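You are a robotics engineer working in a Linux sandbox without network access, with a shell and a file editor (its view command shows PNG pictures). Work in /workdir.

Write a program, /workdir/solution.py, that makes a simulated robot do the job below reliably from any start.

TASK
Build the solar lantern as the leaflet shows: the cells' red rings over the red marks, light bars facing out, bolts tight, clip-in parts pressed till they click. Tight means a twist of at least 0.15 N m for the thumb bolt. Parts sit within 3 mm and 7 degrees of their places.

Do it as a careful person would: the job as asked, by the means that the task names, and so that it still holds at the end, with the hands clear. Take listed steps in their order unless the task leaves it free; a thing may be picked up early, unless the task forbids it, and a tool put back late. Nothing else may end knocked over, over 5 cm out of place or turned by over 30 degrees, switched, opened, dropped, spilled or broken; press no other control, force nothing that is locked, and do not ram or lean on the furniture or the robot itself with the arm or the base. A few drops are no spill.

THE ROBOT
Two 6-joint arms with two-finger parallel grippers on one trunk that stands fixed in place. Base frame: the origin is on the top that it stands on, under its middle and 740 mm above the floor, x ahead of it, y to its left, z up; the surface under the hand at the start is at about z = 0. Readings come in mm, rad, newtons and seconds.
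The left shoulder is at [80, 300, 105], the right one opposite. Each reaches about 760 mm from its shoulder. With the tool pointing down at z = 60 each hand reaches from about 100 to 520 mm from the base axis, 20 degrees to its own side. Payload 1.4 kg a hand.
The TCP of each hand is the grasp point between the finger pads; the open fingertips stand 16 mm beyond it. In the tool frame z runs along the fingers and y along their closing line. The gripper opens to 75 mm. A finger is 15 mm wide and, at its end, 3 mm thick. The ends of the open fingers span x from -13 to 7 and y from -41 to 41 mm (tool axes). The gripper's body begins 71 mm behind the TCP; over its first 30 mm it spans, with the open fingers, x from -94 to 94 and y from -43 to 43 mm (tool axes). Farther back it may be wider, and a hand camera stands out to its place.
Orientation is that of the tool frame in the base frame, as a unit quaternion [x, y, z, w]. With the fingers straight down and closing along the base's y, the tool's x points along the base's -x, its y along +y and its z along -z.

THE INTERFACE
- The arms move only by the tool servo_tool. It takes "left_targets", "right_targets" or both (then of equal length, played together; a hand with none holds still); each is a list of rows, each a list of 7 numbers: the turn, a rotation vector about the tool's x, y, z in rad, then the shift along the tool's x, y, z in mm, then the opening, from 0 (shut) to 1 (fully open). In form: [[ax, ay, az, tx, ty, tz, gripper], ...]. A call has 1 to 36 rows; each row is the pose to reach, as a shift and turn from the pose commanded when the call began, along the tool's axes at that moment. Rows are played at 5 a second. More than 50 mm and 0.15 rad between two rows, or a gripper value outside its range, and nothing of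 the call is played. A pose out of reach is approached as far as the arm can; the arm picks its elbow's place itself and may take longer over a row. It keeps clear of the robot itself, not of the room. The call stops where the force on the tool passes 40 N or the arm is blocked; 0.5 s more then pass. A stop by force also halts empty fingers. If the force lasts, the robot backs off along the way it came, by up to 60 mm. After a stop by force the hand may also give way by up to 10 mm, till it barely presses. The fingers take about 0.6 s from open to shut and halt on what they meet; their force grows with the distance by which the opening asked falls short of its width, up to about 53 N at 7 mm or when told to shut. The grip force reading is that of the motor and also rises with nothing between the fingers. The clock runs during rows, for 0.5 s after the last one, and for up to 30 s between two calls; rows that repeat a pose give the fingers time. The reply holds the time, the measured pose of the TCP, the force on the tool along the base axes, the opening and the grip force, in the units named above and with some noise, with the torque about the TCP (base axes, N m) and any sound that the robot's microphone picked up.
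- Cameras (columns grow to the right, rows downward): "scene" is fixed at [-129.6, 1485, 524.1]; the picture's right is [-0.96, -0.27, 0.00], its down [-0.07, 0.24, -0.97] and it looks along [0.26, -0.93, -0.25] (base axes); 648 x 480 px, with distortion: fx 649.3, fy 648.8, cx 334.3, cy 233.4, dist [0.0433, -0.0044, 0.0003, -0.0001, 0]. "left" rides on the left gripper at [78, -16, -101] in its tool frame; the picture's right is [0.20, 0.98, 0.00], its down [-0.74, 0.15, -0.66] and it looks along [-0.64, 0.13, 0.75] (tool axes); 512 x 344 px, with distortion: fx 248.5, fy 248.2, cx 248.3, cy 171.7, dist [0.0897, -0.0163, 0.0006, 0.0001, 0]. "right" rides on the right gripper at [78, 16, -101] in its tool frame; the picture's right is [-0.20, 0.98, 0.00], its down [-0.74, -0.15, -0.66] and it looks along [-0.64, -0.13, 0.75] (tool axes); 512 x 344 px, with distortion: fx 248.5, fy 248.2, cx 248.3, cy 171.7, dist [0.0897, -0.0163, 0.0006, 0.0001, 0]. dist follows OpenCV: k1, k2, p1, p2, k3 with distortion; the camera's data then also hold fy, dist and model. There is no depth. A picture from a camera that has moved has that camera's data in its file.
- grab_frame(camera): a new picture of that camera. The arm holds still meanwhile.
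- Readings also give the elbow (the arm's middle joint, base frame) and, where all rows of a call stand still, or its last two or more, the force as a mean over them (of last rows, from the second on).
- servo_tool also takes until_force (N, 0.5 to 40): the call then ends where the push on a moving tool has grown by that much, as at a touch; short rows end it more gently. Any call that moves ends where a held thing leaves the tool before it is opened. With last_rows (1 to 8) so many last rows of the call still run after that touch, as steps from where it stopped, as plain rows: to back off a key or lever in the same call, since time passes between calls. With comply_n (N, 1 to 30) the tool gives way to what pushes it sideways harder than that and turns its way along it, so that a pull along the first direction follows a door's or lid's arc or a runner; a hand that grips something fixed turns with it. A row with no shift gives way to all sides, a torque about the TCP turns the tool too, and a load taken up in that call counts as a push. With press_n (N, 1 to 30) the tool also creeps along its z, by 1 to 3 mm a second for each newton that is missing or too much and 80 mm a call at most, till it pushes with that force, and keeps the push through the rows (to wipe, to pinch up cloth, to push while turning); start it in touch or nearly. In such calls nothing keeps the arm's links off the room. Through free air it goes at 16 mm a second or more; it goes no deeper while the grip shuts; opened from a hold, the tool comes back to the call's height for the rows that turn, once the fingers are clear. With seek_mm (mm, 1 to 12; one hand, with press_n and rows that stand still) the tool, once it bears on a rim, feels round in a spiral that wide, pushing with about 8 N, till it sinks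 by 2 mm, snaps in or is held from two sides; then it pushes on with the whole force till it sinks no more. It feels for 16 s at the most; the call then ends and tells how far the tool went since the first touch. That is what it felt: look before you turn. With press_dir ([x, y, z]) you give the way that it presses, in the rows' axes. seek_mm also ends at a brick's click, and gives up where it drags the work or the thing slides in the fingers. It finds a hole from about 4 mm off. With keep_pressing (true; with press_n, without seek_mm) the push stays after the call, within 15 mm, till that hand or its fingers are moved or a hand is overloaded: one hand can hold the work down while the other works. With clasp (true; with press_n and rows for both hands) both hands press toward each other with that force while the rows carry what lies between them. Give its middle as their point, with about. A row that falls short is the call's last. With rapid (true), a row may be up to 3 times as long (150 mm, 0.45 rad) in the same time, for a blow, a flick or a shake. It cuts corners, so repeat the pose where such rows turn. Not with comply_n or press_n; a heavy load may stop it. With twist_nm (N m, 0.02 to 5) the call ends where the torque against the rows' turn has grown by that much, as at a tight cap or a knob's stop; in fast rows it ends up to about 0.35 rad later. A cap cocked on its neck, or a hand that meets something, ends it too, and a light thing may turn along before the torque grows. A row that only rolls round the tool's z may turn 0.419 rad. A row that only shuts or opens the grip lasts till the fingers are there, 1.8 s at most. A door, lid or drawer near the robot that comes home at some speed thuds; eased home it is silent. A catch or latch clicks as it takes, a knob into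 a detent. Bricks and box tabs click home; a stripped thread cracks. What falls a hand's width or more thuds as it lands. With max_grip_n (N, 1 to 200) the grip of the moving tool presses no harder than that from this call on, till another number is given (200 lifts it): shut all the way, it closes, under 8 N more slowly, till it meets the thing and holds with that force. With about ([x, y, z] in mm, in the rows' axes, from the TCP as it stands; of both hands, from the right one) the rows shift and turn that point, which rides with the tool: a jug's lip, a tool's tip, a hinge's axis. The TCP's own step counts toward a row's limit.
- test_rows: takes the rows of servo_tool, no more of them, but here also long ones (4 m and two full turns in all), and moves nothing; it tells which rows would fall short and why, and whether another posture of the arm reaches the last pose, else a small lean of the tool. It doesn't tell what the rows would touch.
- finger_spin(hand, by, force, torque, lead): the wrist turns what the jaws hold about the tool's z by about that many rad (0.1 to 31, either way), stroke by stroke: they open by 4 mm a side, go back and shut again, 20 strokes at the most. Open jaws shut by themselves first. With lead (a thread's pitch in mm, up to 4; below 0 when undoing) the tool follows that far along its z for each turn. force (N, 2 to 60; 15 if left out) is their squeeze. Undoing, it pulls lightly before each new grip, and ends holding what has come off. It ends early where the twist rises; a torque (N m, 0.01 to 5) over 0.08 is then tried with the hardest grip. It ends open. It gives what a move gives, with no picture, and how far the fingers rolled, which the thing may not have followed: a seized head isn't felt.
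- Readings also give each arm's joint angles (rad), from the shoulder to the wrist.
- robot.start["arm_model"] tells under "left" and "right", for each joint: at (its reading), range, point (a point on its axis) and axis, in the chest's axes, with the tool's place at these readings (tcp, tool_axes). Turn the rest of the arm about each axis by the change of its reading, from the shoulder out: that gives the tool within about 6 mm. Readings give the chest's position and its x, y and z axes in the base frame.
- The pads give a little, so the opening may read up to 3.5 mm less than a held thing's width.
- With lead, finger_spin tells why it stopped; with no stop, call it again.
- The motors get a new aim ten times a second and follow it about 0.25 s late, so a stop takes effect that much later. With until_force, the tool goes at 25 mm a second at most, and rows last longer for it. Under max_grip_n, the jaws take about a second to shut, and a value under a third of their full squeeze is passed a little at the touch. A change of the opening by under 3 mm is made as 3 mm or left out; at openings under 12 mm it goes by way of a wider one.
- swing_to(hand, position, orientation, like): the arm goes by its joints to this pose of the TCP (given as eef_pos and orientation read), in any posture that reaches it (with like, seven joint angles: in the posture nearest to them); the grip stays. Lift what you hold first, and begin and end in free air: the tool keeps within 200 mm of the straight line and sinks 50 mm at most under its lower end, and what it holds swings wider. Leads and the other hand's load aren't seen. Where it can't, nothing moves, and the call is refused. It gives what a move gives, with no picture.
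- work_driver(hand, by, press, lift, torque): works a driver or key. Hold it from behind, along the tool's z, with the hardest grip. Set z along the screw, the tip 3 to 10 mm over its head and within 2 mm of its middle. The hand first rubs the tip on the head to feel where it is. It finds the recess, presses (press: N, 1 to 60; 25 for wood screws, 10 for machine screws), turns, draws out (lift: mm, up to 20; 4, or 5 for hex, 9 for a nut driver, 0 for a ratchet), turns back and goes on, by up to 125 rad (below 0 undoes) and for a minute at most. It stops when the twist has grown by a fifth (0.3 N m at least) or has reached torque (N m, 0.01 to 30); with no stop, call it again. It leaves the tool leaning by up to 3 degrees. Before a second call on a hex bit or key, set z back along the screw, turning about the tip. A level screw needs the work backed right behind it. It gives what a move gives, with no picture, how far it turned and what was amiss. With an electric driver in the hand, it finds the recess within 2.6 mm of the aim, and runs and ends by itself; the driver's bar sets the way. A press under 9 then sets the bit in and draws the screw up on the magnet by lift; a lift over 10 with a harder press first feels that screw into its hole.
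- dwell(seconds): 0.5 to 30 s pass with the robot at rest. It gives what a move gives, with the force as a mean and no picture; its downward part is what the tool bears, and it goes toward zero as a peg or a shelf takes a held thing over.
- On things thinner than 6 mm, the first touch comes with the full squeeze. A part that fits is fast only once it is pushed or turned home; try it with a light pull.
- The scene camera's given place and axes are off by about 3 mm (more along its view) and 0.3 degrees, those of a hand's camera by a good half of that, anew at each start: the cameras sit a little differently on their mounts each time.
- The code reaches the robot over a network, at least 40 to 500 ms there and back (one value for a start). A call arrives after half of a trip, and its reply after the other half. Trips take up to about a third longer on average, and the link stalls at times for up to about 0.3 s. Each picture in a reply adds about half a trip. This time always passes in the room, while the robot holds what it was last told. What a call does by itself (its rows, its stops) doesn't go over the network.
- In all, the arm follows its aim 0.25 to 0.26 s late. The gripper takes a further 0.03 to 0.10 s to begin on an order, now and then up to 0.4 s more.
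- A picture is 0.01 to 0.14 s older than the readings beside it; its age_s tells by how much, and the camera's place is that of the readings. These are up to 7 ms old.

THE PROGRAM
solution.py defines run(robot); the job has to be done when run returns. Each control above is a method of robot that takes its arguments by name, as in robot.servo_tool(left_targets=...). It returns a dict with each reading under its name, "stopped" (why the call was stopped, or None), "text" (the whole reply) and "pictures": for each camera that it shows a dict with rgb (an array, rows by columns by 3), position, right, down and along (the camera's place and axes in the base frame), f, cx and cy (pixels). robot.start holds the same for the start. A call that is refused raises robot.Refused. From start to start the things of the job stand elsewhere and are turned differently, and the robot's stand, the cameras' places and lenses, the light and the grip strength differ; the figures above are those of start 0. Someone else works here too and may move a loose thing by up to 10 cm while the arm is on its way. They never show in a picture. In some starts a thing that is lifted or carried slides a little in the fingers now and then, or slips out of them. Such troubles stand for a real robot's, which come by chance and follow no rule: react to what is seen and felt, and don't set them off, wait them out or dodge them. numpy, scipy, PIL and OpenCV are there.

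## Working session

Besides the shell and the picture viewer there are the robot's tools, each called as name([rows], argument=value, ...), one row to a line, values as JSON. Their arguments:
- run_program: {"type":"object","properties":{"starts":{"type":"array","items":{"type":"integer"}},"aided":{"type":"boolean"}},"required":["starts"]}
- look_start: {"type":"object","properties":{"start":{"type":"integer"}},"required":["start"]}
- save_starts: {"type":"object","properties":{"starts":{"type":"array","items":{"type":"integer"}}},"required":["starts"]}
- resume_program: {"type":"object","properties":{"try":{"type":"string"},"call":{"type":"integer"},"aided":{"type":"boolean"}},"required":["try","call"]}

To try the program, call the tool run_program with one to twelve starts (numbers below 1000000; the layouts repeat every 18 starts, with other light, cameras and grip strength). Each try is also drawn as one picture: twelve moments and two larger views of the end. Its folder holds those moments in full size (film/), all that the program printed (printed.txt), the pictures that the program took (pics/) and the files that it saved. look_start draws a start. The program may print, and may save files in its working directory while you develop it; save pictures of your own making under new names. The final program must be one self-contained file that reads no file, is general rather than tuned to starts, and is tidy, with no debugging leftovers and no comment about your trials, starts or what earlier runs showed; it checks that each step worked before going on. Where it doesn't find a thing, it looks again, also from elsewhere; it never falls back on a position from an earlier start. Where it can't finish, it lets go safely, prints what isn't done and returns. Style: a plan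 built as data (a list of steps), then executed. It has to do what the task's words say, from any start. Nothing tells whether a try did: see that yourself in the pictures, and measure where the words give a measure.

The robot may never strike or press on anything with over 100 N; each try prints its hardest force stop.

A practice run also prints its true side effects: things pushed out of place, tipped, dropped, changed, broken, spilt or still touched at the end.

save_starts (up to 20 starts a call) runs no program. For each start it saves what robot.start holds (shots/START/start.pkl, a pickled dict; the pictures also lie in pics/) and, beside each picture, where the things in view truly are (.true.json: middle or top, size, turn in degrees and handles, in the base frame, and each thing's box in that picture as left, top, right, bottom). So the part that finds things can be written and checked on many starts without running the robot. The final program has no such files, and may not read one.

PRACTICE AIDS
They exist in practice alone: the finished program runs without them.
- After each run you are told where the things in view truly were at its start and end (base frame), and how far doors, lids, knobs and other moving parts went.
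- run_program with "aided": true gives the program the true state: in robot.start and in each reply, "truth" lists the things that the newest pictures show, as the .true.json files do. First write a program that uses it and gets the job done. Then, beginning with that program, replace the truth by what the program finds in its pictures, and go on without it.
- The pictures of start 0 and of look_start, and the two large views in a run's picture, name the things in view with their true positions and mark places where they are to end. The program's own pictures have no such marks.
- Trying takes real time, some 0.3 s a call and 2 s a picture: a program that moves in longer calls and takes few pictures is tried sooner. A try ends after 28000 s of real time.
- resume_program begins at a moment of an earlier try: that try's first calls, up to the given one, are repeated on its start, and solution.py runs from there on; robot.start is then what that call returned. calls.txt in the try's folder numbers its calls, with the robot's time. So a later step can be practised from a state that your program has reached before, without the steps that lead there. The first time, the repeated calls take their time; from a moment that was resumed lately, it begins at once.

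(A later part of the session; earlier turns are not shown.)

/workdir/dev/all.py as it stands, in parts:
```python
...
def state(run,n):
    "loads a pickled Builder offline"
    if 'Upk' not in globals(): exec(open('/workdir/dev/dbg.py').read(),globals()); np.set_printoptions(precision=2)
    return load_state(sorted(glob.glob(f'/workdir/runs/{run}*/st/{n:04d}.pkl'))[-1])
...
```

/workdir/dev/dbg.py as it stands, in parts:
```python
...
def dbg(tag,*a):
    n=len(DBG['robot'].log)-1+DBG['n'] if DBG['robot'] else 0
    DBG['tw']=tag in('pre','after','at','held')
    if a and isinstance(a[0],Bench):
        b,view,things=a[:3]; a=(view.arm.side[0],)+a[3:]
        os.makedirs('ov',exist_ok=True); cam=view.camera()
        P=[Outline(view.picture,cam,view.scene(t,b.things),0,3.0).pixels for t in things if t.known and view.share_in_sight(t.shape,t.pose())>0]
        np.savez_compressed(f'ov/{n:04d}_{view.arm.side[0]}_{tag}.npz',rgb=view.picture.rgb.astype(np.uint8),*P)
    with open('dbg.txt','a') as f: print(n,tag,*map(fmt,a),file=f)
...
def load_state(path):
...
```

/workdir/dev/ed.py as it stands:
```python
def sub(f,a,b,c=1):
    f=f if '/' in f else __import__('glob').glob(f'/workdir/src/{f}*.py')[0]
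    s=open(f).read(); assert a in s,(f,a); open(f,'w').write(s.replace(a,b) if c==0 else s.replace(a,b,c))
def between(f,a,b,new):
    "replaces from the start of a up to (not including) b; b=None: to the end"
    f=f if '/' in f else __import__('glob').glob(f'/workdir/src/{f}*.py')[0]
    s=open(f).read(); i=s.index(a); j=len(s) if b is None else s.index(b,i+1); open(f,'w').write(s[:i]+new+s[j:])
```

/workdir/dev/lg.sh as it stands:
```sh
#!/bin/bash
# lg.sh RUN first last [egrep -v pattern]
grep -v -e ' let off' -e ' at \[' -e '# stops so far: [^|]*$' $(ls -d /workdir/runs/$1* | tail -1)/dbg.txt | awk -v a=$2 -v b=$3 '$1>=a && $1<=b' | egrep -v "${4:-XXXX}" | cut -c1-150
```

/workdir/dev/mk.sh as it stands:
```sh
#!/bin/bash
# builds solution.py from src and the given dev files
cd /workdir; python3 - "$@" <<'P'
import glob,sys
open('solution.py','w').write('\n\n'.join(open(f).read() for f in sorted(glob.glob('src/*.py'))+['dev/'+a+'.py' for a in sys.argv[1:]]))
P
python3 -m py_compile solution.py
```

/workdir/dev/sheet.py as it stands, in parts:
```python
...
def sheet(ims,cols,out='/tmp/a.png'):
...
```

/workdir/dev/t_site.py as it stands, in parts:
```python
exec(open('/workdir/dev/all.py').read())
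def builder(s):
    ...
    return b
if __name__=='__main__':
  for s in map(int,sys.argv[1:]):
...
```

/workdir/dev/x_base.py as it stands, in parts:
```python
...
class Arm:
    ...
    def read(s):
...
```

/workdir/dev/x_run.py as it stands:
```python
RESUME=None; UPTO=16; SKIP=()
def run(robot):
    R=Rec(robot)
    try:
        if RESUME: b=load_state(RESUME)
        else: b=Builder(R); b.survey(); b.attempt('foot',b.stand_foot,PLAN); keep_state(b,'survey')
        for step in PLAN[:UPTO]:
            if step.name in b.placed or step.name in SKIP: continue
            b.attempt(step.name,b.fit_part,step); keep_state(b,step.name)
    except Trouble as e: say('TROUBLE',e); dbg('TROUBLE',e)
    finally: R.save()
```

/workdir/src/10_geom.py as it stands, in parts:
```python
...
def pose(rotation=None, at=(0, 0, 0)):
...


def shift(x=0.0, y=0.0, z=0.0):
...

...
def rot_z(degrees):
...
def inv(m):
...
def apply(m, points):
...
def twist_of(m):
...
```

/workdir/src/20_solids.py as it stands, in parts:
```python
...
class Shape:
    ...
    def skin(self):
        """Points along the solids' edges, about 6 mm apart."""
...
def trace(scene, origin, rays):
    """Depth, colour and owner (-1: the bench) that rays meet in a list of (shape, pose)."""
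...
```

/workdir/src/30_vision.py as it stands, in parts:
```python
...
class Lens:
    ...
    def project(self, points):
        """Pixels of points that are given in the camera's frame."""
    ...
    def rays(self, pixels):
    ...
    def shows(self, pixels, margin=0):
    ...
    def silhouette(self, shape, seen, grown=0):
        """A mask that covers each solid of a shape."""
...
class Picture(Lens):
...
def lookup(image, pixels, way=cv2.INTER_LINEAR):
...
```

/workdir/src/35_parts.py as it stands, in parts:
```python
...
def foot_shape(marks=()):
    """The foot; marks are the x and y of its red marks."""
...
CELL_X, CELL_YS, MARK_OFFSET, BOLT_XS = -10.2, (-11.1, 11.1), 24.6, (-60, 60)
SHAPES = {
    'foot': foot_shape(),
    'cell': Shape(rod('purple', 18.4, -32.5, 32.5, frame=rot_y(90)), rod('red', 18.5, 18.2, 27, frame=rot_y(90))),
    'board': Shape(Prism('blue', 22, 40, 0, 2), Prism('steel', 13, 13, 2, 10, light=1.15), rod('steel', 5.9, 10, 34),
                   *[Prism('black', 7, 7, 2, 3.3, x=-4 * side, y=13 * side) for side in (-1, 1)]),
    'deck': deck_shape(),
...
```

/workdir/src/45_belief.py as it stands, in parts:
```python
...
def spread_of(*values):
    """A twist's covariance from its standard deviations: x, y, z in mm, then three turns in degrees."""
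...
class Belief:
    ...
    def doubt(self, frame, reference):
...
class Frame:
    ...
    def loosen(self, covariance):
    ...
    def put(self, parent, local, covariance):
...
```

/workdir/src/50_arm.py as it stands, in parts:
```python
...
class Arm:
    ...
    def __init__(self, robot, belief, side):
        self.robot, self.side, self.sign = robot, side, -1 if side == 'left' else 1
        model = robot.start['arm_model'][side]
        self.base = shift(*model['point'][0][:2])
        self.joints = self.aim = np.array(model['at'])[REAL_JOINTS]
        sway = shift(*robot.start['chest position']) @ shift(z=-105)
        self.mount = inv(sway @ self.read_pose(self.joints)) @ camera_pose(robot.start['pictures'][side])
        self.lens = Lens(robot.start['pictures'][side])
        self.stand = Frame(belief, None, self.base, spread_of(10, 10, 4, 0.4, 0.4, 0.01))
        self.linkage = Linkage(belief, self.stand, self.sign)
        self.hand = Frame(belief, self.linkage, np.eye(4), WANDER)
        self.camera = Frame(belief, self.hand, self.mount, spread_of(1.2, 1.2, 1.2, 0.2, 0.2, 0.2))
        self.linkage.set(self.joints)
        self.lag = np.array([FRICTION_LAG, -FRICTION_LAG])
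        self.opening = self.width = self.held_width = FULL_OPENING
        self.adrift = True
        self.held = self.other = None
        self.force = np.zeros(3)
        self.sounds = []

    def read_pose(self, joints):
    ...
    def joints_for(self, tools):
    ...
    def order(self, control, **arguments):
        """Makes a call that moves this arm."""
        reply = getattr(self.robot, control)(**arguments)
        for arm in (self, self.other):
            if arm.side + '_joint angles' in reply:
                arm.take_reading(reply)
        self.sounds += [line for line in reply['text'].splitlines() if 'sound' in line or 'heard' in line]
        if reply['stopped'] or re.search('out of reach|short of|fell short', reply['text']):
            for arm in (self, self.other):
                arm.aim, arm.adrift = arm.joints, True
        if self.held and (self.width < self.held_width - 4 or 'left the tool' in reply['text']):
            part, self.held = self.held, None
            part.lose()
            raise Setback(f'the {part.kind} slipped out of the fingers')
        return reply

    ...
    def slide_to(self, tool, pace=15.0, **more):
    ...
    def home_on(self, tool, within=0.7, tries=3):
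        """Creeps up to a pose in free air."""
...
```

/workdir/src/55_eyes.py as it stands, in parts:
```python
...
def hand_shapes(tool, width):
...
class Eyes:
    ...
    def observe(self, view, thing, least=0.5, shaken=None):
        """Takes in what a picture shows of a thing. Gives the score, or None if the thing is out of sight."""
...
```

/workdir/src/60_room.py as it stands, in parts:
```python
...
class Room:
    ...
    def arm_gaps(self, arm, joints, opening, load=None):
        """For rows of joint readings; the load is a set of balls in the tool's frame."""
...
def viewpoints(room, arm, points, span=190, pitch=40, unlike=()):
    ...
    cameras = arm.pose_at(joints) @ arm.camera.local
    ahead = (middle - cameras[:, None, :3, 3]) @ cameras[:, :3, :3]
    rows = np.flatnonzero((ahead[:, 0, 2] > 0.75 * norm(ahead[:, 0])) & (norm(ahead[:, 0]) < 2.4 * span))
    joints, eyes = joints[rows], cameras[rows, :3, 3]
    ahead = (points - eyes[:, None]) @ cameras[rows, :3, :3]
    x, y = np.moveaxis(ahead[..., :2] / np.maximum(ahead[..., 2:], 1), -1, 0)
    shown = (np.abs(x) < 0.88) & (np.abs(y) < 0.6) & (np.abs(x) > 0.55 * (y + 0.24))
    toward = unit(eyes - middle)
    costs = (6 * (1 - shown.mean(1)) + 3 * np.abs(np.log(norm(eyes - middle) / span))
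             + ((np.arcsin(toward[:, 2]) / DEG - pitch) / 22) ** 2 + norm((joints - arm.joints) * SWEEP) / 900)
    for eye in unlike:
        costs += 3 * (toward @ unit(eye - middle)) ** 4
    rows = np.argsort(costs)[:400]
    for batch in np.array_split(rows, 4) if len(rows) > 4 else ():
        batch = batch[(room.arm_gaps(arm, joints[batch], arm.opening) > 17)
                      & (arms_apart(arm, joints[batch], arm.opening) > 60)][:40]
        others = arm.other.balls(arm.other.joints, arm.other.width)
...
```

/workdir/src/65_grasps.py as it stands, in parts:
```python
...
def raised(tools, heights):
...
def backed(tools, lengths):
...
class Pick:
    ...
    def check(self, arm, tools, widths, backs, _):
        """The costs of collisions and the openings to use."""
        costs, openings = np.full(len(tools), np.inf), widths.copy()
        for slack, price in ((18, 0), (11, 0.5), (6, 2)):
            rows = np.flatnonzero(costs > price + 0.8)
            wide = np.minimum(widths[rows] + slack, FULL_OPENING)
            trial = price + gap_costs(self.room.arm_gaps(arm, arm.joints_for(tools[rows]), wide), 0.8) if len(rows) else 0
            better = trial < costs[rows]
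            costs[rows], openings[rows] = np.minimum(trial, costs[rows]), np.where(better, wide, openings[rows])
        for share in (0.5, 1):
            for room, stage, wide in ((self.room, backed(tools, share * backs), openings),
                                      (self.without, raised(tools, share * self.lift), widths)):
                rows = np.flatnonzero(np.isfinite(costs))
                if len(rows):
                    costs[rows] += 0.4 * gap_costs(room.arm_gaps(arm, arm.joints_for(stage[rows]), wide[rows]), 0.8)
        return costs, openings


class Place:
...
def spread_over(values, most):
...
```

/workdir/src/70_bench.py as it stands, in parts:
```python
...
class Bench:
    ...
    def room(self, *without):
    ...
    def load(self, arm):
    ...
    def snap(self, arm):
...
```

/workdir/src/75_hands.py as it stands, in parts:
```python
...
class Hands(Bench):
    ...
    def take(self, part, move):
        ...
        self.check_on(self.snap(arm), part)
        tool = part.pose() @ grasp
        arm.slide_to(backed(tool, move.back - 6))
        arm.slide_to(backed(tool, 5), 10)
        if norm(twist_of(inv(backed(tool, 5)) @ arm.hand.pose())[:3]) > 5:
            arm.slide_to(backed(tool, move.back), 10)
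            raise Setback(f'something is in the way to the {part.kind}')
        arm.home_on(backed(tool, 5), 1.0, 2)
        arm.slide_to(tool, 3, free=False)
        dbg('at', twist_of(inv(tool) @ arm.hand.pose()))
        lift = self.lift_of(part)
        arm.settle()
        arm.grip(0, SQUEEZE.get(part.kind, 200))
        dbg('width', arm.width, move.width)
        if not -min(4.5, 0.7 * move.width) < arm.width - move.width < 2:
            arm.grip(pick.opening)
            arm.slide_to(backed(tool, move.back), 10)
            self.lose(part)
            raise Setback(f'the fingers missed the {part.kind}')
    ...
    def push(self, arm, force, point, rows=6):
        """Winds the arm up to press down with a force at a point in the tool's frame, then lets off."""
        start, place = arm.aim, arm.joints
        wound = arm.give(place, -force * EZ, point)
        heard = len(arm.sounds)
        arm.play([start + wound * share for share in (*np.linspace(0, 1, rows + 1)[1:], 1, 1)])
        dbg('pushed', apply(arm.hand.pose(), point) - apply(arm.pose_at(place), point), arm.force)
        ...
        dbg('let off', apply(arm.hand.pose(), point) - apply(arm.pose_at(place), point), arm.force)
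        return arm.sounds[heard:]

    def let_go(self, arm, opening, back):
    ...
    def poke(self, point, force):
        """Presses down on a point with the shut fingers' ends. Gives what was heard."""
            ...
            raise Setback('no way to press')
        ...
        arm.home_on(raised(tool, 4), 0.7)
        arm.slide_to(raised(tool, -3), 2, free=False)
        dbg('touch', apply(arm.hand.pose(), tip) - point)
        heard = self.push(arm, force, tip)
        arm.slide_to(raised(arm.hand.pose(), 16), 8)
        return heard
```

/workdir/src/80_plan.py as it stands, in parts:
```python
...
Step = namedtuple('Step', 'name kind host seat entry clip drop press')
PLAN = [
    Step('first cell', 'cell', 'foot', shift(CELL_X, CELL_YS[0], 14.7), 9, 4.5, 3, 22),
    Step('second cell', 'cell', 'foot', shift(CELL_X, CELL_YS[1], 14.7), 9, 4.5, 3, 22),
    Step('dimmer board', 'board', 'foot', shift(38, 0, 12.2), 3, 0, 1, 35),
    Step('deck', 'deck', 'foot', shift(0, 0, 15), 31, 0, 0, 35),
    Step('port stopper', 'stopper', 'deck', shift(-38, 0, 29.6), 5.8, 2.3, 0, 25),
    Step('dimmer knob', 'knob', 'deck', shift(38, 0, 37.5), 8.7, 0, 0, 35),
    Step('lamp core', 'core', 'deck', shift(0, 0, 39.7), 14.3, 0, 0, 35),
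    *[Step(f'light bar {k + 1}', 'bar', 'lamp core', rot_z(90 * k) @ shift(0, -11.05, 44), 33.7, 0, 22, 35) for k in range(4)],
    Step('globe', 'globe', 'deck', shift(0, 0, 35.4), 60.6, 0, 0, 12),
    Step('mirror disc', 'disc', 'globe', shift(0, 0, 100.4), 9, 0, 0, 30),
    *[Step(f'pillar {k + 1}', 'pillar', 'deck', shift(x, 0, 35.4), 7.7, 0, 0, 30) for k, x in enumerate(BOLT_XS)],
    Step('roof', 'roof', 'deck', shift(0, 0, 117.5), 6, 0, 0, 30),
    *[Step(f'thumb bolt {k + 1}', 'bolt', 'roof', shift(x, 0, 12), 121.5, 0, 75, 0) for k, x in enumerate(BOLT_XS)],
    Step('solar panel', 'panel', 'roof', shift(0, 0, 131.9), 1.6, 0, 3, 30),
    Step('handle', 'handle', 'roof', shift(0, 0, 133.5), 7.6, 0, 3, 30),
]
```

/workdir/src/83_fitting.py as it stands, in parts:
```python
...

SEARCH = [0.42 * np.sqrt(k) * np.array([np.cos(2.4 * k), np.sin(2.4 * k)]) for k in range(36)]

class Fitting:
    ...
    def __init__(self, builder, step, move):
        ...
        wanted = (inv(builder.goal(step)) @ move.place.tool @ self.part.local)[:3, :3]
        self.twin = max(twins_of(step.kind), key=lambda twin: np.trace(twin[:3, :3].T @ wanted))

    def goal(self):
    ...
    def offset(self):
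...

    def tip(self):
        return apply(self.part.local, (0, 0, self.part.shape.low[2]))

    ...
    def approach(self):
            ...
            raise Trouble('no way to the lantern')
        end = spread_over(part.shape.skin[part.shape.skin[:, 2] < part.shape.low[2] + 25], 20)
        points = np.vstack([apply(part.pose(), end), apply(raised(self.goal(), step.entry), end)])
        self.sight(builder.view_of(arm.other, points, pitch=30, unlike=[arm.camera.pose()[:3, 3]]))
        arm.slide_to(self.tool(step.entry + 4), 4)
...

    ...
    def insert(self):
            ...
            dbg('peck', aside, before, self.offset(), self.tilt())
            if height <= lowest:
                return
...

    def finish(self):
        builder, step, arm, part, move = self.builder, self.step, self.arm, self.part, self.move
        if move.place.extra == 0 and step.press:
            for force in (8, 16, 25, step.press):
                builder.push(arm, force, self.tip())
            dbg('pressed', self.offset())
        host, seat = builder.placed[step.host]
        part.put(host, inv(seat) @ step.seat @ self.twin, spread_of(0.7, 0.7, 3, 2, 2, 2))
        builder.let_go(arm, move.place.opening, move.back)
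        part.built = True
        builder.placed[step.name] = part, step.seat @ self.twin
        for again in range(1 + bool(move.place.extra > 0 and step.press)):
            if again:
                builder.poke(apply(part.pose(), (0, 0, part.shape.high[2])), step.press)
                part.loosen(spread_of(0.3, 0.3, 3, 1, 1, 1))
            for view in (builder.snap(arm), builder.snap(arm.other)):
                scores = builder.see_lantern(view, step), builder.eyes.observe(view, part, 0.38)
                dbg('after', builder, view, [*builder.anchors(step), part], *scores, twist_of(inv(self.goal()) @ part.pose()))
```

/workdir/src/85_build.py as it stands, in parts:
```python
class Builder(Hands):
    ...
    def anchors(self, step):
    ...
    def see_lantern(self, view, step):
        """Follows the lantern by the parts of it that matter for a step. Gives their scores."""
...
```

View /tmp/a.png

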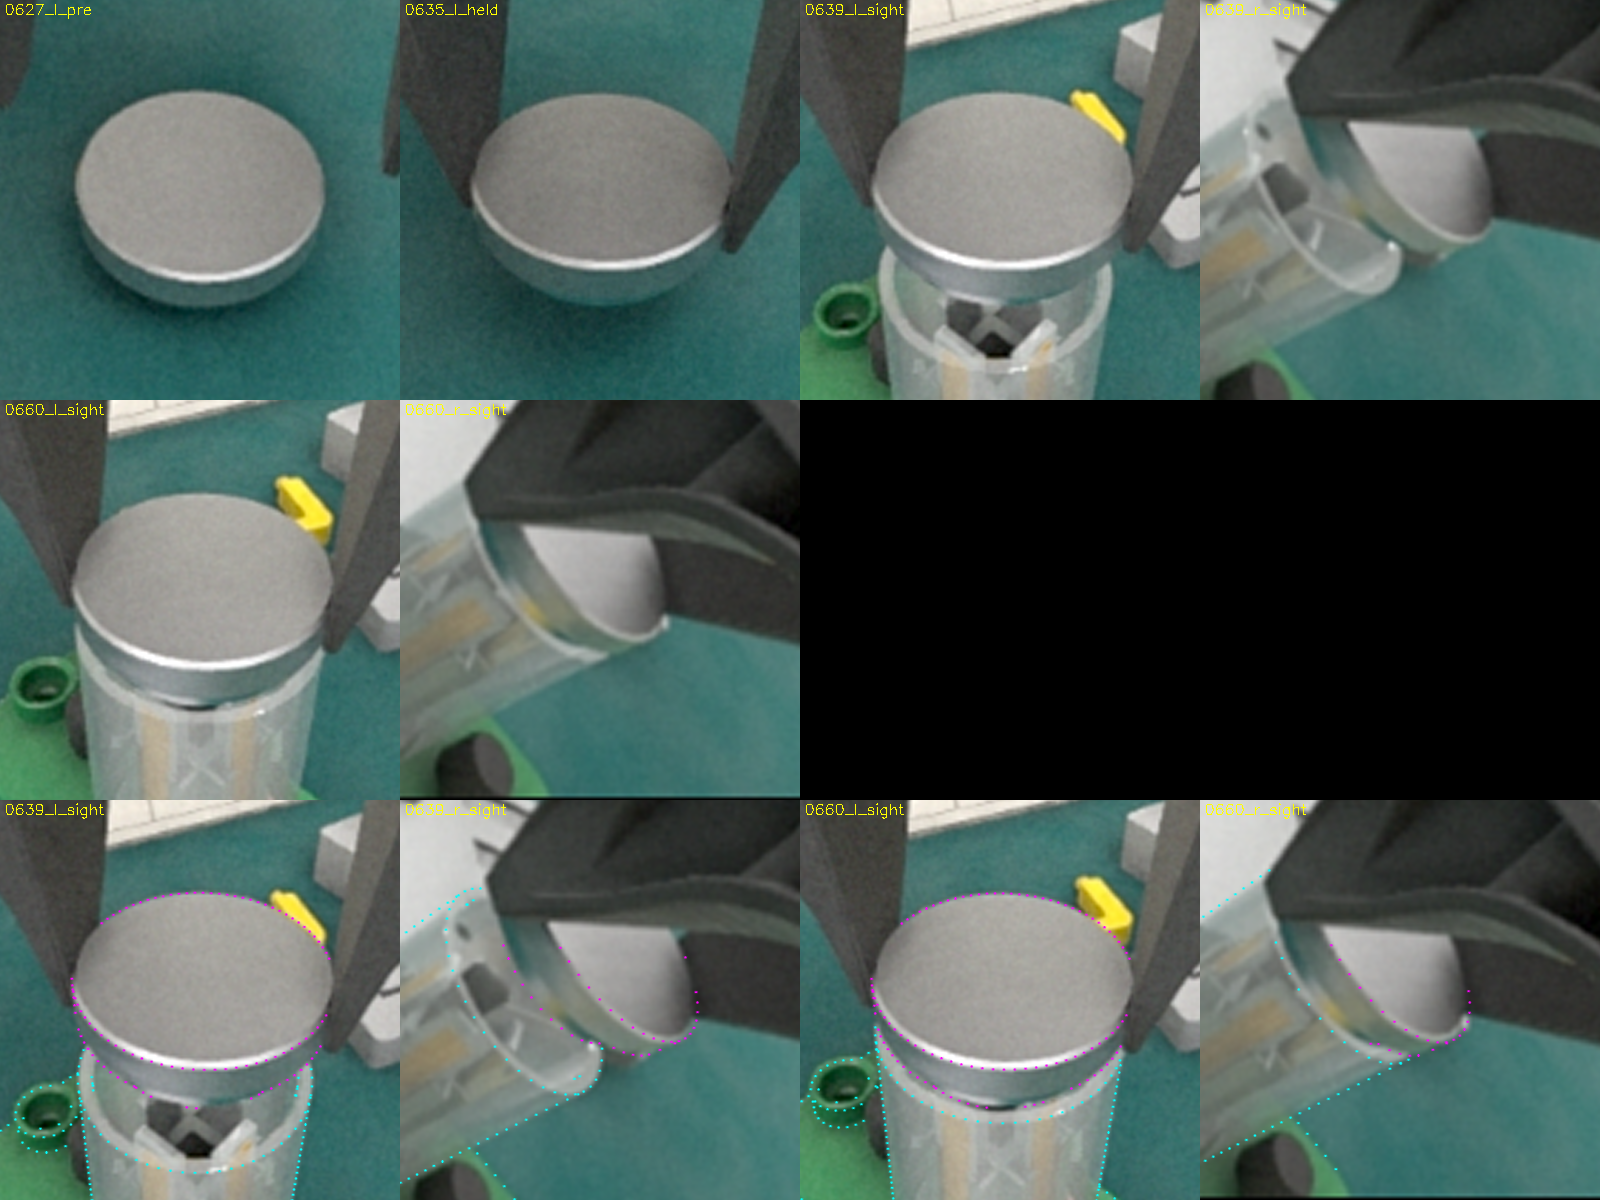

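```bash
cd /workdir
cat > /tmp/e.py <<'E'
exec(open('dev/ed.py').read())
sub('65',"""        for share in (0.5, 1):
            for stage, wide in ((backed(tools, share * backs), openings), (raised""","""        rows = np.flatnonzero(np.isfinite(costs))
        if len(rows):
            gaps = self.room.arm_gaps(arm, arm.joints_for(tools[rows]), np.maximum(widths[rows] - 2, 0))
            costs[rows] += 1.2 * np.maximum(2.5 - gaps, 0)
        for share in (0.5, 1):
            for stage, wide in ((backed(tools, share * backs), openings), (raised""")
sub('75',"""        arm.slide_to(tool, 3, free=False)
""","""        arm.slide_to(tool, 3, free=False)
        arm.home_on(tool, 1.4, 1)
""")
sub('75',"""        heard = len(arm.sounds)
""","")
sub('75',"""        return arm.sounds[heard:]
""","")
sub('75',""" fingers' ends. Gives what was heard.\"\"\"""",""" fingers' ends. Gives the height over the point at which they met something.\"\"\"""")
sub('75',"""        arm.slide_to(raised(tool, -3), 2, free=False)
        dbg('touch', apply(arm.hand.pose(), tip) - point)
        heard = self.push(arm, force, tip)
        arm.slide_to(raised(arm.hand.pose(), 16), 8)
        return heard
""","""        arm.slide_to(raised(tool, -6), 2, free=False)
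        dbg('touch', apply(arm.hand.pose(), tip) - point)
        self.push(arm, force, tip)
        height = apply(arm.hand.pose(), tip)[2] - point[2]
        arm.slide_to(raised(arm.hand.pose(), 16), 8)
        return height

    def clicks(self):
        return sum(arm.clicks for arm in self.arms)
""")
sub('50',"        self.sounds = []\n","        self.clicks = 0\n")
sub('50',"""        self.sounds += [line for line in reply['text'].splitlines() if 'sound' in line or 'heard' in line]
""","""        self.clicks += bool(re.search('heard.*(snap|click)', reply['text']))
""")
sub('83',"""        self.twin = max(""","""        self.clicks_before = builder.clicks()
        self.twin = max(""")
sub('83',"""    def tip(self):""","""    def clicked(self):
        return self.builder.clicks() > self.clicks_before

    def tip(self):""")
sub('83',"            if height <= lowest:","            if height <= lowest or self.clicked():")
between('83','    def finish',None,'''    def finish(self):
        builder, step, arm, part, move = self.builder, self.step, self.arm, self.part, self.move
        if move.place.extra == 0 and step.press:
            builder.push(arm, step.press, self.tip())
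            dbg('pressed', self.offset())
        host, seat = builder.placed[step.host]
        part.put(host, inv(seat) @ step.seat @ self.twin, spread_of(0.7, 0.7, 3, 2, 2, 2))
        builder.let_go(arm, move.place.opening, move.back)
        part.built = True
        builder.placed[step.name] = part, step.seat @ self.twin
        for again in range(3):
            for view in (builder.snap(arm), builder.snap(arm.other)):
                scores = builder.see_lantern(view, step), builder.eyes.observe(view, part, 0.38)
                dbg('after', builder, view, [*builder.anchors(step), part], *scores, twist_of(inv(self.goal()) @ part.pose()))
            if self.clicked() or not step.clip or again == 2:
                break
            dbg('poked', builder.poke(apply(part.pose(), (0, 0, part.shape.high[2])), step.press + 5 * again))
            part.loosen(spread_of(0.3, 0.3, 3, 1, 1, 1))
''')
between('80','PLAN = [',None,'''PLAN = [
    Step('first cell', 'cell', 'foot', shift(CELL_X, CELL_YS[0], 14.7), 9, 5, 3, 16),
    Step('second cell', 'cell', 'foot', shift(CELL_X, CELL_YS[1], 14.7), 9, 5, 3, 16),
    Step('dimmer board', 'board', 'foot', shift(38, 0, 12.2), 3, 0, 1, 8),
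    Step('deck', 'deck', 'foot', shift(0, 0, 15), 31, 0, 0, 8),
    Step('port stopper', 'stopper', 'deck', shift(-38, 0, 29.6), 5.8, 2.3, 0, 22),
    Step('dimmer knob', 'knob', 'deck', shift(38, 0, 36.5), 9.7, 2, 0, 22),
    Step('lamp core', 'core', 'deck', shift(0, 0, 39.7), 14.3, 0, 0, 8),
    *[Step(f'light bar {k + 1}', 'bar', 'lamp core', rot_z(90 * k) @ shift(0, -11.05, 44), 33.7, 0, 22, 0) for k in range(4)],
    Step('globe', 'globe', 'deck', shift(0, 0, 35.4), 60.6, 0, 0, 0),
    Step('mirror disc', 'disc', 'globe', shift(0, 0, 100.4), 9, 2.5, 0, 22),
    *[Step(f'pillar {k + 1}', 'pillar', 'deck', shift(x, 0, 35.4), 7.7, 2, 0, 22) for k, x in enumerate(BOLT_XS)],
    Step('roof', 'roof', 'deck', shift(0, 0, 117.5), 6, 2, 0, 22),
    *[Step(f'thumb bolt {k + 1}', 'bolt', 'roof', shift(x, 0, 12), 121.5, 0, 75, 0) for k, x in enumerate(BOLT_XS)],
    Step('solar panel', 'panel', 'roof', shift(0, 0, 131.9), 1.6, 1, 3, 22),
    Step('handle', 'handle', 'roof', shift(0, 0, 133.5), 7.6, 2, 3, 22),
]
''')
sub('83',"for k in range(36)]","for k in range(14)]")
sub('dev/dbg.py',"""        np.savez_compressed(""","""        names={id(v):k for k,v in SHAPES.items()}
        pickle.dump(dict(arm=view.arm.side,cam=cam,width=view.width,hand=view.arm.hand.pose(),other=(view.arm.other.hand.pose(),view.arm.other.width),
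            things=[(t.kind,t.pose(),t in things,b.belief.doubt(t,view.arm.camera) if t in things else None) for t in b.things if t.known],
            lens=(view.picture.focal,view.picture.centre,view.picture.dist),last=things[-1].pose()),open(f'ov/{n:04d}_{view.arm.side[0]}_{tag}.pkl','wb'))
        np.savez_compressed(""")
sub('dev/x_run.py',"RESUME=None; UPTO=16","RESUME='/workdir/runs/017_start0/st/0622.pkl'; UPTO=16")
sub('dev/x_run.py',"if RESUME: b=load_state(RESUME)","""if RESUME:
            b=load_state(RESUME)
            for a in b.arms: a.clicks=0""")
E
python3 /tmp/e.py; dev/mk.sh dbg x_run
```

```text
(no output)
```

resume_program(try="017_start0", call=622, aided=true)

```text
start 0: the program ran to its end; ended at 1446 s after 205 calls; force stops 1, the hardest at 40 N; side effects: none; picture: runs/018_start0/film.png
truly, at the start (base frame, mm): lantern foot middle [282.0, 14.0, 10.0], turned 174.0 degrees; dimmer board middle [207.0, 176.0, 37.0], turned -122.0 degrees; lantern deck middle [415.0, 238.0, 20.0], turned -84.0 degrees; lamp core middle [410.0, 117.0, 19.0], turned -119.0 degrees; light bar middle [373.0, -101.0, 29.0], turned -95.0 degrees; light bar middle [369.0, -143.0, 29.0], turned -95.0 degrees; light bar middle [365.0, -185.0, 29.0], turned -95.0 degrees; light bar middle [361.0, -227.0, 29.0], turned -95.0 degrees; mirror disc middle [206.0, -87.0, 9.0], turned -91.0 degrees; lantern pillar middle [452.0, -160.0, 54.0], turned -83.0 degrees; lantern pillar middle [459.0, -208.0, 54.0], turned -83.0 degrees; lantern roof middle [501.0, 213.0, 8.0], turned -92.0 degrees; lantern cell middle [235.0, 248.0, 16.0], turned -122.0 degrees; lantern cell middle [265.0, 229.0, 16.0], turned 58.0 degrees; port stopper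 middle [264.0, -134.0, 6.0], turned 24.0 degrees; thumb bolt middle [466.0, -258.0, 74.0], turned -82.0 degrees
truly, at the end (base frame, mm): lantern foot middle [306.0, 31.0, 10.0], turned 21.0 degrees; lantern deck middle [306.0, 30.0, 35.0], turned 21.0 degrees; lamp core middle [306.0, 30.0, 59.0], turned -69.0 degrees; light bar middle [302.0, 40.0, 70.0], turned -159.0 degrees; lantern globe middle [306.0, 30.0, 72.0], turned -173.0 degrees; mirror disc middle [306.0, 29.0, 109.0], turned -71.0 degrees; lantern pillar middle [272.0, -8.0, 72.0], turned -79.0 degrees; lantern pillar middle [372.0, 40.0, 78.0], turned -129.0 degrees; lantern roof middle [310.0, 23.0, 126.0], turned 19.0 degrees; dimmer knob middle [341.0, 44.0, 44.0], turned 8.0 degrees; port stopper middle [270.0, 17.0, 38.0], turned 21.0 degrees; wide solar panel middle [306.0, 204.0, 22.0], turned -122.0 degrees; lantern handle middle [446.0, -59.0, 7.0], turned -97.0 degrees; lantern parts holder middle [246.0, 180.0, 10.0], turned -122.0 degrees; light bar holder middle [367.0, -164.0, 9.0], turned -95.0 degrees; green plug middle [307.0, 662.0, 6.0], turned 180.0 degrees
```

```bash
cd /workdir; dev/lg.sh 018 0 9999
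```

```text
622 plan mirror disc right c5.8 w49 | lean 6 x0 o67 c0.6 | lean 6 x0 o61 c1.7
627 pre r [0.76] [-0.   0.2  0.   0.   0.  -0. ]
633 width 47.30 49
635 held r 0.83 2.56 [ 0.5 -0.1 -0.  -0.  -0.1  0.1]
639 sight r 0.79 [0.33 0.73 0.56] 1.14 [-0.5  2.1 22.6] [0.7 0.7 0.4]
639 sight l 0.54 [0.84 0.72 0.67] 49.32 [-0.8  0.9 23. ] [1.3 0.4 0.3]
642 sight r 0.78 [0.42 0.76 0.53] 1.43 [ 1.3  1.3 11.1] [-0.1  0.6  0.7]
642 sight l 0.53 [0.50 0.71 0.70] 26.76 [ 1.2  1.1 11.4] [-0.3  0.3  0.7]
645 peck [0. 0.] [-1.  -0.1  8.3] [ 1.1 -0.8  0.4] [-0.2  0.1 -0.2]
646 pushed [-4.2 -0.9 -5.1] [-0.4 -0.5 20.2]
647 pressed [-1.6 -0.2 -0.7]
652 after r [0.51 0.70 0.40] 0.80 [ 0.5  0.6 -0.3  0.5  1.  -0. ]
652 after l [0.62 0.70 0.70] 0.69 [ 0.5  0.4 -0.3 -0.1  0.8  1. ]
652 poke left 1.00 10.00
659 touch [ 0.7 -0.3  0. ]
660 pushed [-0.6  0.8 -2.7] [ 0.4 -0.2 23.2]
662 poked -0.06
664 after r [None None None] None [ 0.5  0.4 -0.3 -0.1  0.8  1. ]
664 after l [0.41 0.78 0.56] 0.91 [ 0.6  0.3 -0.2 -0.   0.1  0.7]
664 poke left 0.99 10.00
669 touch [ 0.5  0.3 -1. ]
670 pushed [-1.   1.4 -4.2] [-0.3 -0.5 26.4]
672 poked -1.33
674 after r [None None None] None [ 0.6  0.3 -0.2 -0.   0.1  0.7]
674 after l [0.46 0.81 0.62] 0.91 [ 0.5  0.2 -0.2  0.1  0.1  0.8]
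674 STATE mirror disc t=930
674 plan pillar 1 right c2.4 w14 | lean 18 x0 o32 c0.6 | lean 18 x0 o26 c0.5
676 pre r [0.91 0.55] [ 0.2  0.1  0.   0.2 -0.9 -0.1]
682 width 12.60 14
684 held r 0.48 12.69 [ 0.1  1.  -2.2 -1.  -0.4 -0.1]
689 sight r 0.50 [0.75 0.74] 6.87 [-2.7  1.9 16.6] [-0.   0.6  0.3]
689 sight l 0.61 [None 0.69] 7.87 [-3.1  0.9 16.7] [0.  1.2 0.9]
692 sight r 0.52 [0.81 0.74] 0.52 [ 0.5 -0.2  9.4] [-0.3  0.1 -0.4]
692 sight l 0.67 [None 0.66] 25.02 [ 0.3 -0.6  9. ] [-0.3  0.4 -0.3]
695 peck [0. 0.] [-1.1  0.9 10. ] [ 1.4 -1.1  6.2] [ 0.1 -0.3 -0.2]
698 peck [-0.3  0.3] [-0.1 -0.3  8.2] [-0.9 -0.8  1. ] [-0.2 -0.1  0.1]
699 pushed [-2.1 -0.8 -3. ] [ 0.6  0.4 21. ]
700 pressed [-1.1 -0.7  0.3]
705 after r [0.70 0.77] 0.62 [ 0.2 -0.  -2.6 -3.6 -0.5 -0. ]
705 after l [None 0.68] 0.60 [ 0.2 -0.3 -0.3 -1.1 -0.3 -0.1]
705 poke right 0.90 10.00
708 touch [-0.1  2.2 -0.9]
709 pushed [ 9.2 14.3 -6.1] [ 0.5  0.7 18.4]
711 poked -4.88
713 after r [0.18 0.71] 0.32 [ 0.2 -0.3 -0.3 -1.1 -0.3 -0.1]
713 after l [None 0.71] 0.15 [ 0.2 -0.4 -0.3 -1.1 -0.3 -0.1]
713 poke right 0.91 10.00
716 touch [ 0.4  1.2 -2. ]
717 pushed [ 4.6  6.4 -7.7] [ 0.3 -0.6 21.6]
719 poked -6.62
721 after r [0.64 0.80] 0.32 [ 0.2 -0.4 -0.3 -1.1 -0.3 -0.1]
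721 after l [None 0.66] 0.13 [ 0.2 -0.4 -0.3 -1.1 -0.3 -0.1]
721 STATE pillar 1 t=1027
721 plan pillar 2 right c2.8 w14 | lean 18 x0 o32 c1.0 | lean 18 x0 o26 c0.6
723 pre r [0.86 0.68] [ 1.   0.6 -0.   0.4  0.1 -0.2]
730 width 12.70 14
732 held r 0.71 25.13 [ 4.5 -1.   2.3 -1.2 -4.2 -0. ]
736 sight r 0.43 [None None] 11.68 [ 0.  -0.4 19.2] [-0.1 -0.4 -0. ]
736 sight l 0.41 [0.76 0.71] 61.27 [-3.  -0.9 17.4] [-1.6  2.6  0.3]
739 sight r 0.51 [None None] 5.88 [-0.1 -0.6 11.6] [-0.3  0.1 -0. ]
739 sight l 0.42 [0.79 0.68] 8.39 [-0.2 -0.8 11.4] [-0.7  0.8 -0. ]
743 peck [0. 0.] [-0.8  0.9 10.2] [-0.7  1.3 -1.5] [ 0.1 -0.   0. ]
744 pushed [-3.5 -2.6 -9.5] [ 0.2 -0.2 21.6]
745 pressed [-1.4  0.3 -6.4]
750 after r [None None] 0.65 [ 0.4 -0.3 -0.3  0.3  0.7  0. ]
750 after l [0.76 0.70] 0.44 [ 0.4 -0.3 -1.   0.1  0.2  0. ]
750 poke left 1.18 20.00
757 touch [ 5.1 -1.6 -2.6]
758 pushed [ 5.8 -3.2 -4. ] [ 1.2 -1.2 19.1]
760 poked -8.28
762 after r [None None] None [ 0.4 -0.3 -1.   0.1  0.2  0. ]
762 after l [None None] 0.29 [ 0.4 -0.3 -1.   0.1  0.2  0. ]
762 poke left 1.18 20.00
768 touch [ 0.7  0.  -8. ]
769 pushed [-41.   34.7 -61. ] [ 1.1 -0.9  2.1]
771 poked -68.90
773 after r [None None] None [ 0.4 -0.3 -1.   0.1  0.2  0. ]
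773 after l [0.84 0.71] None [ 0.4 -0.3 -1.   0.   0.2  0. ]
773 STATE pillar 2 t=1105
773 plan roof left c3.9 w56 | lean 24 x0 o74 c1.3 | lean 24 x0 o68 c1.0
775 pre l [0.61] [ 0.6 -0.7 -0.  -0.  -0.1  0.3]
781 width 55.90 56
783 held l 0.63 17.83 [ 4.   0.1  0.5  0.8 -0.2  0.5]
788 sight l 0.66 [None None] 1.05 [-2.7  3.4 13.8] [1.1 0.7 0.1]
788 sight r 0.60 [None 0.75] 25.30 [-3.6  5.6 13.8] [-0.3  1.1  0.3]
791 sight l 0.67 [None None] 2.21 [-1.7  0.6  8.2] [0.1 0.3 0.4]
791 sight r 0.55 [None 0.69] 7.29 [-1.9  1.4  7.9] [-0.2  0.5  0.3]
794 peck [0. 0.] [-0.4  0.8  6.9] [ 5.8 -6.7  4. ] [-1.5 -1.6 -0. ]
797 peck [-0.3  0.3] [-1.3  0.7  7.1] [ 5.8 -2.9  3.4] [-0.9 -1.8  0.3]
798 pushed [-3.   2.2 -5.5] [ 0.3 -2.9 22.8]
799 pressed [ 5.4 -3.7  1.7]
804 after l [None None 0.70] 0.67 [-1.2  1.5  2.1  1.4  0.7 -1.4]
804 after r [None 0.61 0.53] 0.53 [-1.9  2.1  1.8  2.9  1.  -2.5]
804 poke right 1.19 20.00
811 touch [ 0.4 -0.2 -3. ]
812 pushed [-2.6 -3.1 -5.2] [ 0.7  0.5 20. ]
814 poked -5.18
816 after l [None None None] None [-1.9  2.1  1.8  2.9  1.  -2.5]
816 after r [0.37 0.62 0.58] 0.61 [-2.3  3.8  1.6  0.9  2.1 -4. ]
816 poke right 1.18 20.00
822 touch [-0.6  0.1 -2.8]
823 pushed [-4.4 -3.6 -7.2] [ 0.4 -0.  23.4]
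825 poked -4.86
827 after l [None None None] None [-2.3  3.8  1.6  0.9  2.1 -4. ]
827 after r [None None 0.67] 0.68 [-2.3  3.9  1.5 -0.2  2.  -4.5]
827 STATE roof t=1219
```

```bash
cd /workdir; cat > dev/ds.py <<'E'
exec(open('/workdir/dev/all.py').read())
class Shot:
    def __init__(s,f):
        s.name=f.split('/')[-3][:3]+':'+f.split('/')[-1][:-4]; d=s.d=pickle.load(open(f,'rb')); rgb=np.load(f[:-3]+'npz')['rgb']; fo,c,di=d['lens']
        s.picture=Picture(dict(rgb=rgb,f=fo[0],fy=fo[1],cx=c[0],cy=c[1],dist=di)); s.cam=d['cam']
        for shape,place in hand_shapes(d['hand'],d['width']): s.picture.hidden|=s.picture.silhouette(shape,inv(s.cam)@place,2)
        s.k=next((i for i,t in enumerate(d['things']) if np.allclose(t[1],d['last']) and t[2]),None); s.kind=d['things'][s.k][0] if s.k is not None else None
    def scene(s,k=None,place=None):
        k=s.k if k is None else k; T=s.d['things']; sh=lambda kind:foot_shape([(14.4,-11.1),(14.4,11.1)]) if kind=='foot' else SHAPES[kind]
        return [(sh(T[k][0]),T[k][1] if place is None else place)]+[(sh(t[0]),t[1]) for i,t in enumerate(T) if i!=k]+hand_shapes(s.d['hand'],s.d['width'])+hand_shapes(*s.d['other'])
    def side(s,size=200,k=None,place=None,tag=''):
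        sc=s.scene(k,place); pic=s.picture; P=pic.project(apply(inv(s.cam)@sc[0][1],sc[0][0].skin)); c=(P.min(0)+P.max(0))/2; h=(P.max(0)-P.min(0)).max()/2+8
        g=np.linspace(h,-h,size); px=np.stack(np.meshgrid(g,g),-1)+c
        real=lookup(pic.rgb,px,cv2.INTER_CUBIC); col=trace(sc,s.cam[:3,3],pic.rays(px)@s.cam[:3,:3].T)[1].reshape(size,size,3)
        im=np.clip(np.vstack([real,col])[...,::-1],0,255).astype(np.uint8).copy(); cv2.putText(im,s.name[4:]+tag,(2,12),0,0.45,(0,255,255),1); return im
def shots(run,a=0,b=9999,kinds=None,tags=None):
    out=[]
    for f in sorted(glob.glob(f'/workdir/runs/{run}*/ov/*.pkl')):
        n=f.split('/')[-1][:-4]
        if a<=int(n[:4])<=b and (not tags or n.split('_')[2] in tags):
            d=pickle.load(open(f,'rb'))
            if kinds and not any(t[0] in kinds and t[2] and np.allclose(t[1],d['last']) for t in d['things']): continue
            s=Shot(f)
            if s.kind and s.picture.shows(s.picture.project(apply(inv(s.cam)@d['last'],SHAPES[s.kind].middle))): out.append(s)
    return out
if __name__=='__main__' and len(sys.argv)>3:
    S=shots(sys.argv[1],int(sys.argv[2]),int(sys.argv[3]),sys.argv[4].split(',') if len(sys.argv)>4 else None)
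    sheet([s.side(int(sys.argv[6]) if len(sys.argv)>6 else 230) for s in S],int(sys.argv[5]) if len(sys.argv)>5 else 7)
E
python3 dev/ds.py 018 674 750 pillar 7 240
```

```text
(no output)
```

View /tmp/a.png

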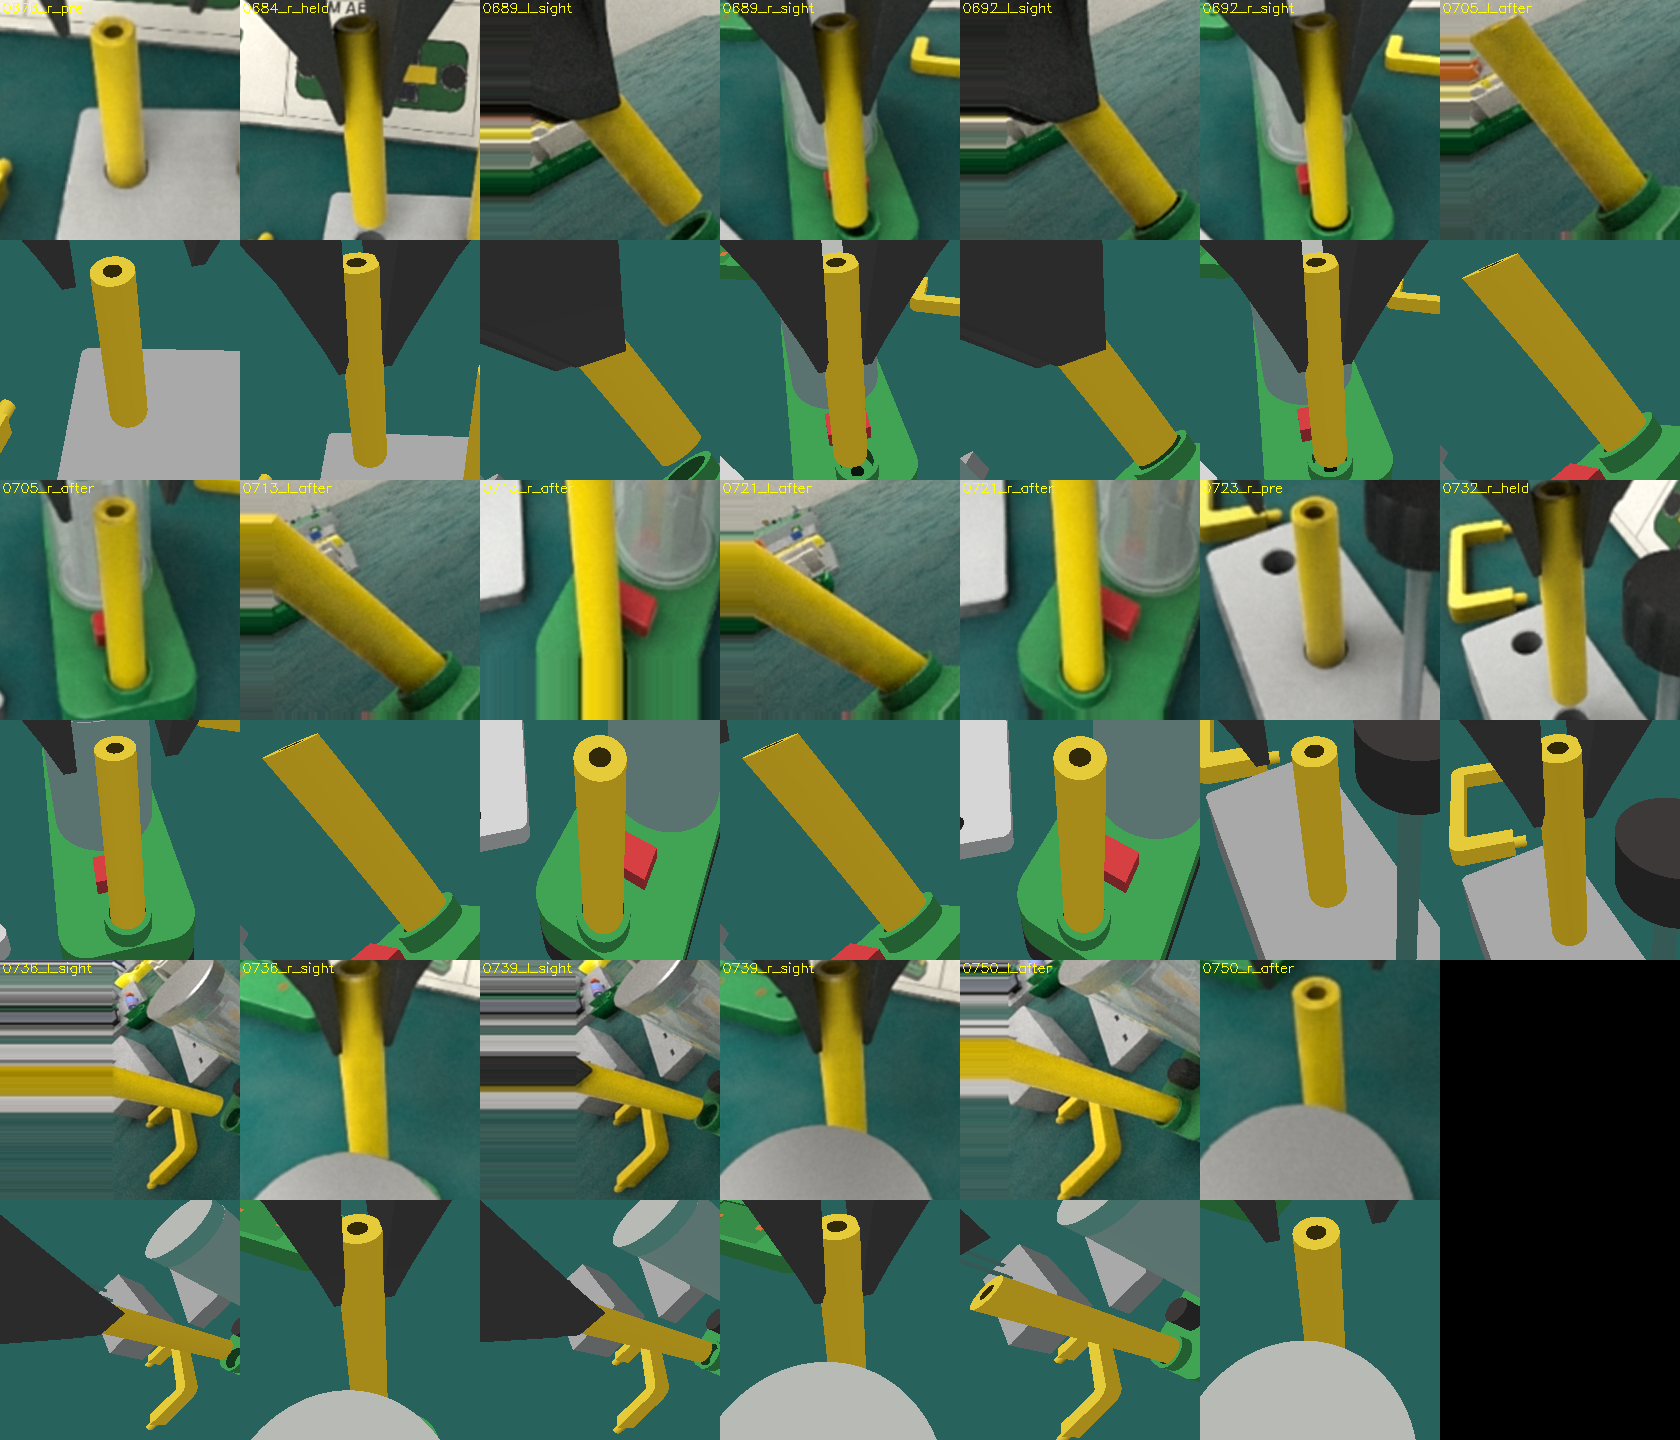

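```bash
cd /workdir
cat > /tmp/e.py <<'E'
exec(open('dev/ed.py').read())
sub('80',"100.4), 9, 2.5, 0, 22)","100.4), 9, 0, 0, 0)")
sub('80',"35.4), 7.7, 2, 0, 22)","35.4), 7.7, 0, 0, 0)")
sub('80',"117.5), 6, 2, 0, 22)","117.5), 6, 0, 0, 8)")
sub('80',"12), 121.5, 0, 75, 0)","20), 113.5, 0, 75, 0)")
sub('60',"""costs = (6 * (1 - shown.mean(1)) +""","""costs = (6 * (1 - shown.mean(1)) + 2 * (x ** 2 + y ** 2).mean(1) +""")
sub('83',"""        end = spread_over(part.shape.skin[part.shape.skin[:, 2] < part.shape.low[2] + 25], 20)
        points = np.vstack([apply(part.pose(), end), apply(raised(self.goal(), step.entry), end)])
""","""        end = spread_over(part.shape.skin[part.shape.skin[:, 2] < part.shape.low[2] + 50], 20)
        points = np.vstack([apply(part.pose(), end), apply(raised(self.goal(), step.entry - 10), end)])
""")
sub('dev/x_run.py',"UPTO=16","UPTO=18")
E
python3 /tmp/e.py; dev/mk.sh dbg x_run
```

```text
(no output)
```

resume_program(try="017_start0", call=622, aided=true)

```text
start 0: the program ran to its end; ended at 1419 s after 192 calls; force stops 0; side effects: ln bolt0 is still touched; picture: runs/019_start0/film.png
truly, at the start (base frame, mm): lantern foot middle [282.0, 14.0, 10.0], turned 174.0 degrees; dimmer board middle [207.0, 176.0, 37.0], turned -122.0 degrees; lantern deck middle [415.0, 238.0, 20.0], turned -84.0 degrees; lamp core middle [410.0, 117.0, 19.0], turned -119.0 degrees; light bar middle [373.0, -101.0, 29.0], turned -95.0 degrees; light bar middle [369.0, -143.0, 29.0], turned -95.0 degrees; light bar middle [365.0, -185.0, 29.0], turned -95.0 degrees; light bar middle [361.0, -227.0, 29.0], turned -95.0 degrees; mirror disc middle [206.0, -87.0, 9.0], turned -91.0 degrees; lantern pillar middle [452.0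, -160.0, 54.0], turned -83.0 degrees; lantern pillar middle [459.0, -208.0, 54.0], turned -83.0 degrees; lantern roof middle [501.0, 213.0, 8.0], turned -92.0 degrees; lantern cell middle [235.0, 248.0, 16.0], turned -122.0 degrees; lantern cell middle [265.0, 229.0, 16.0], turned 58.0 degrees; port stopper middle [264.0, -134.0, 6.0], turned 24.0 degrees; thumb bolt middle [466.0, -258.0, 74.0], turned -82.0 degrees
truly, at the end (base frame, mm): lantern foot middle [306.0, 31.0, 10.0], turned 21.0 degrees; lantern deck middle [306.0, 31.0, 35.0], turned 21.0 degrees; lamp core middle [305.0, 31.0, 59.0], turned -69.0 degrees; light bar middle [302.0, 41.0, 70.0], turned -159.0 degrees; light bar middle [296.0, 26.0, 70.0], turned -69.0 degrees; lantern globe middle [306.0, 31.0, 72.0], turned -169.0 degrees; mirror disc middle [306.0, 31.0, 109.0], turned -59.0 degrees; lantern pillar middle [251.0, 11.0, 79.0], turned -85.0 degrees; lantern pillar middle [363.0, 54.0, 79.0], turned -129.0 degrees; lantern roof middle [308.0, 34.0, 126.0], turned 21.0 degrees; dimmer knob middle [341.0, 43.0, 44.0], turned 8.0 degrees; port stopper middle [271.0, 17.0, 38.0], turned 21.0 degrees; thumb bolt middle [259.0, 21.0, 203.0], turned -24.0 degrees; thumb bolt middle [473.0, -310.0, 74.0], turned -82.0 degrees; wide solar panel middle [306.0, 204.0, 22.0], turned -122.0 degrees; lantern handle middle [446.0, -59.0, 7.0], turned -97.0 degrees
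TROUBLE does not go in
```

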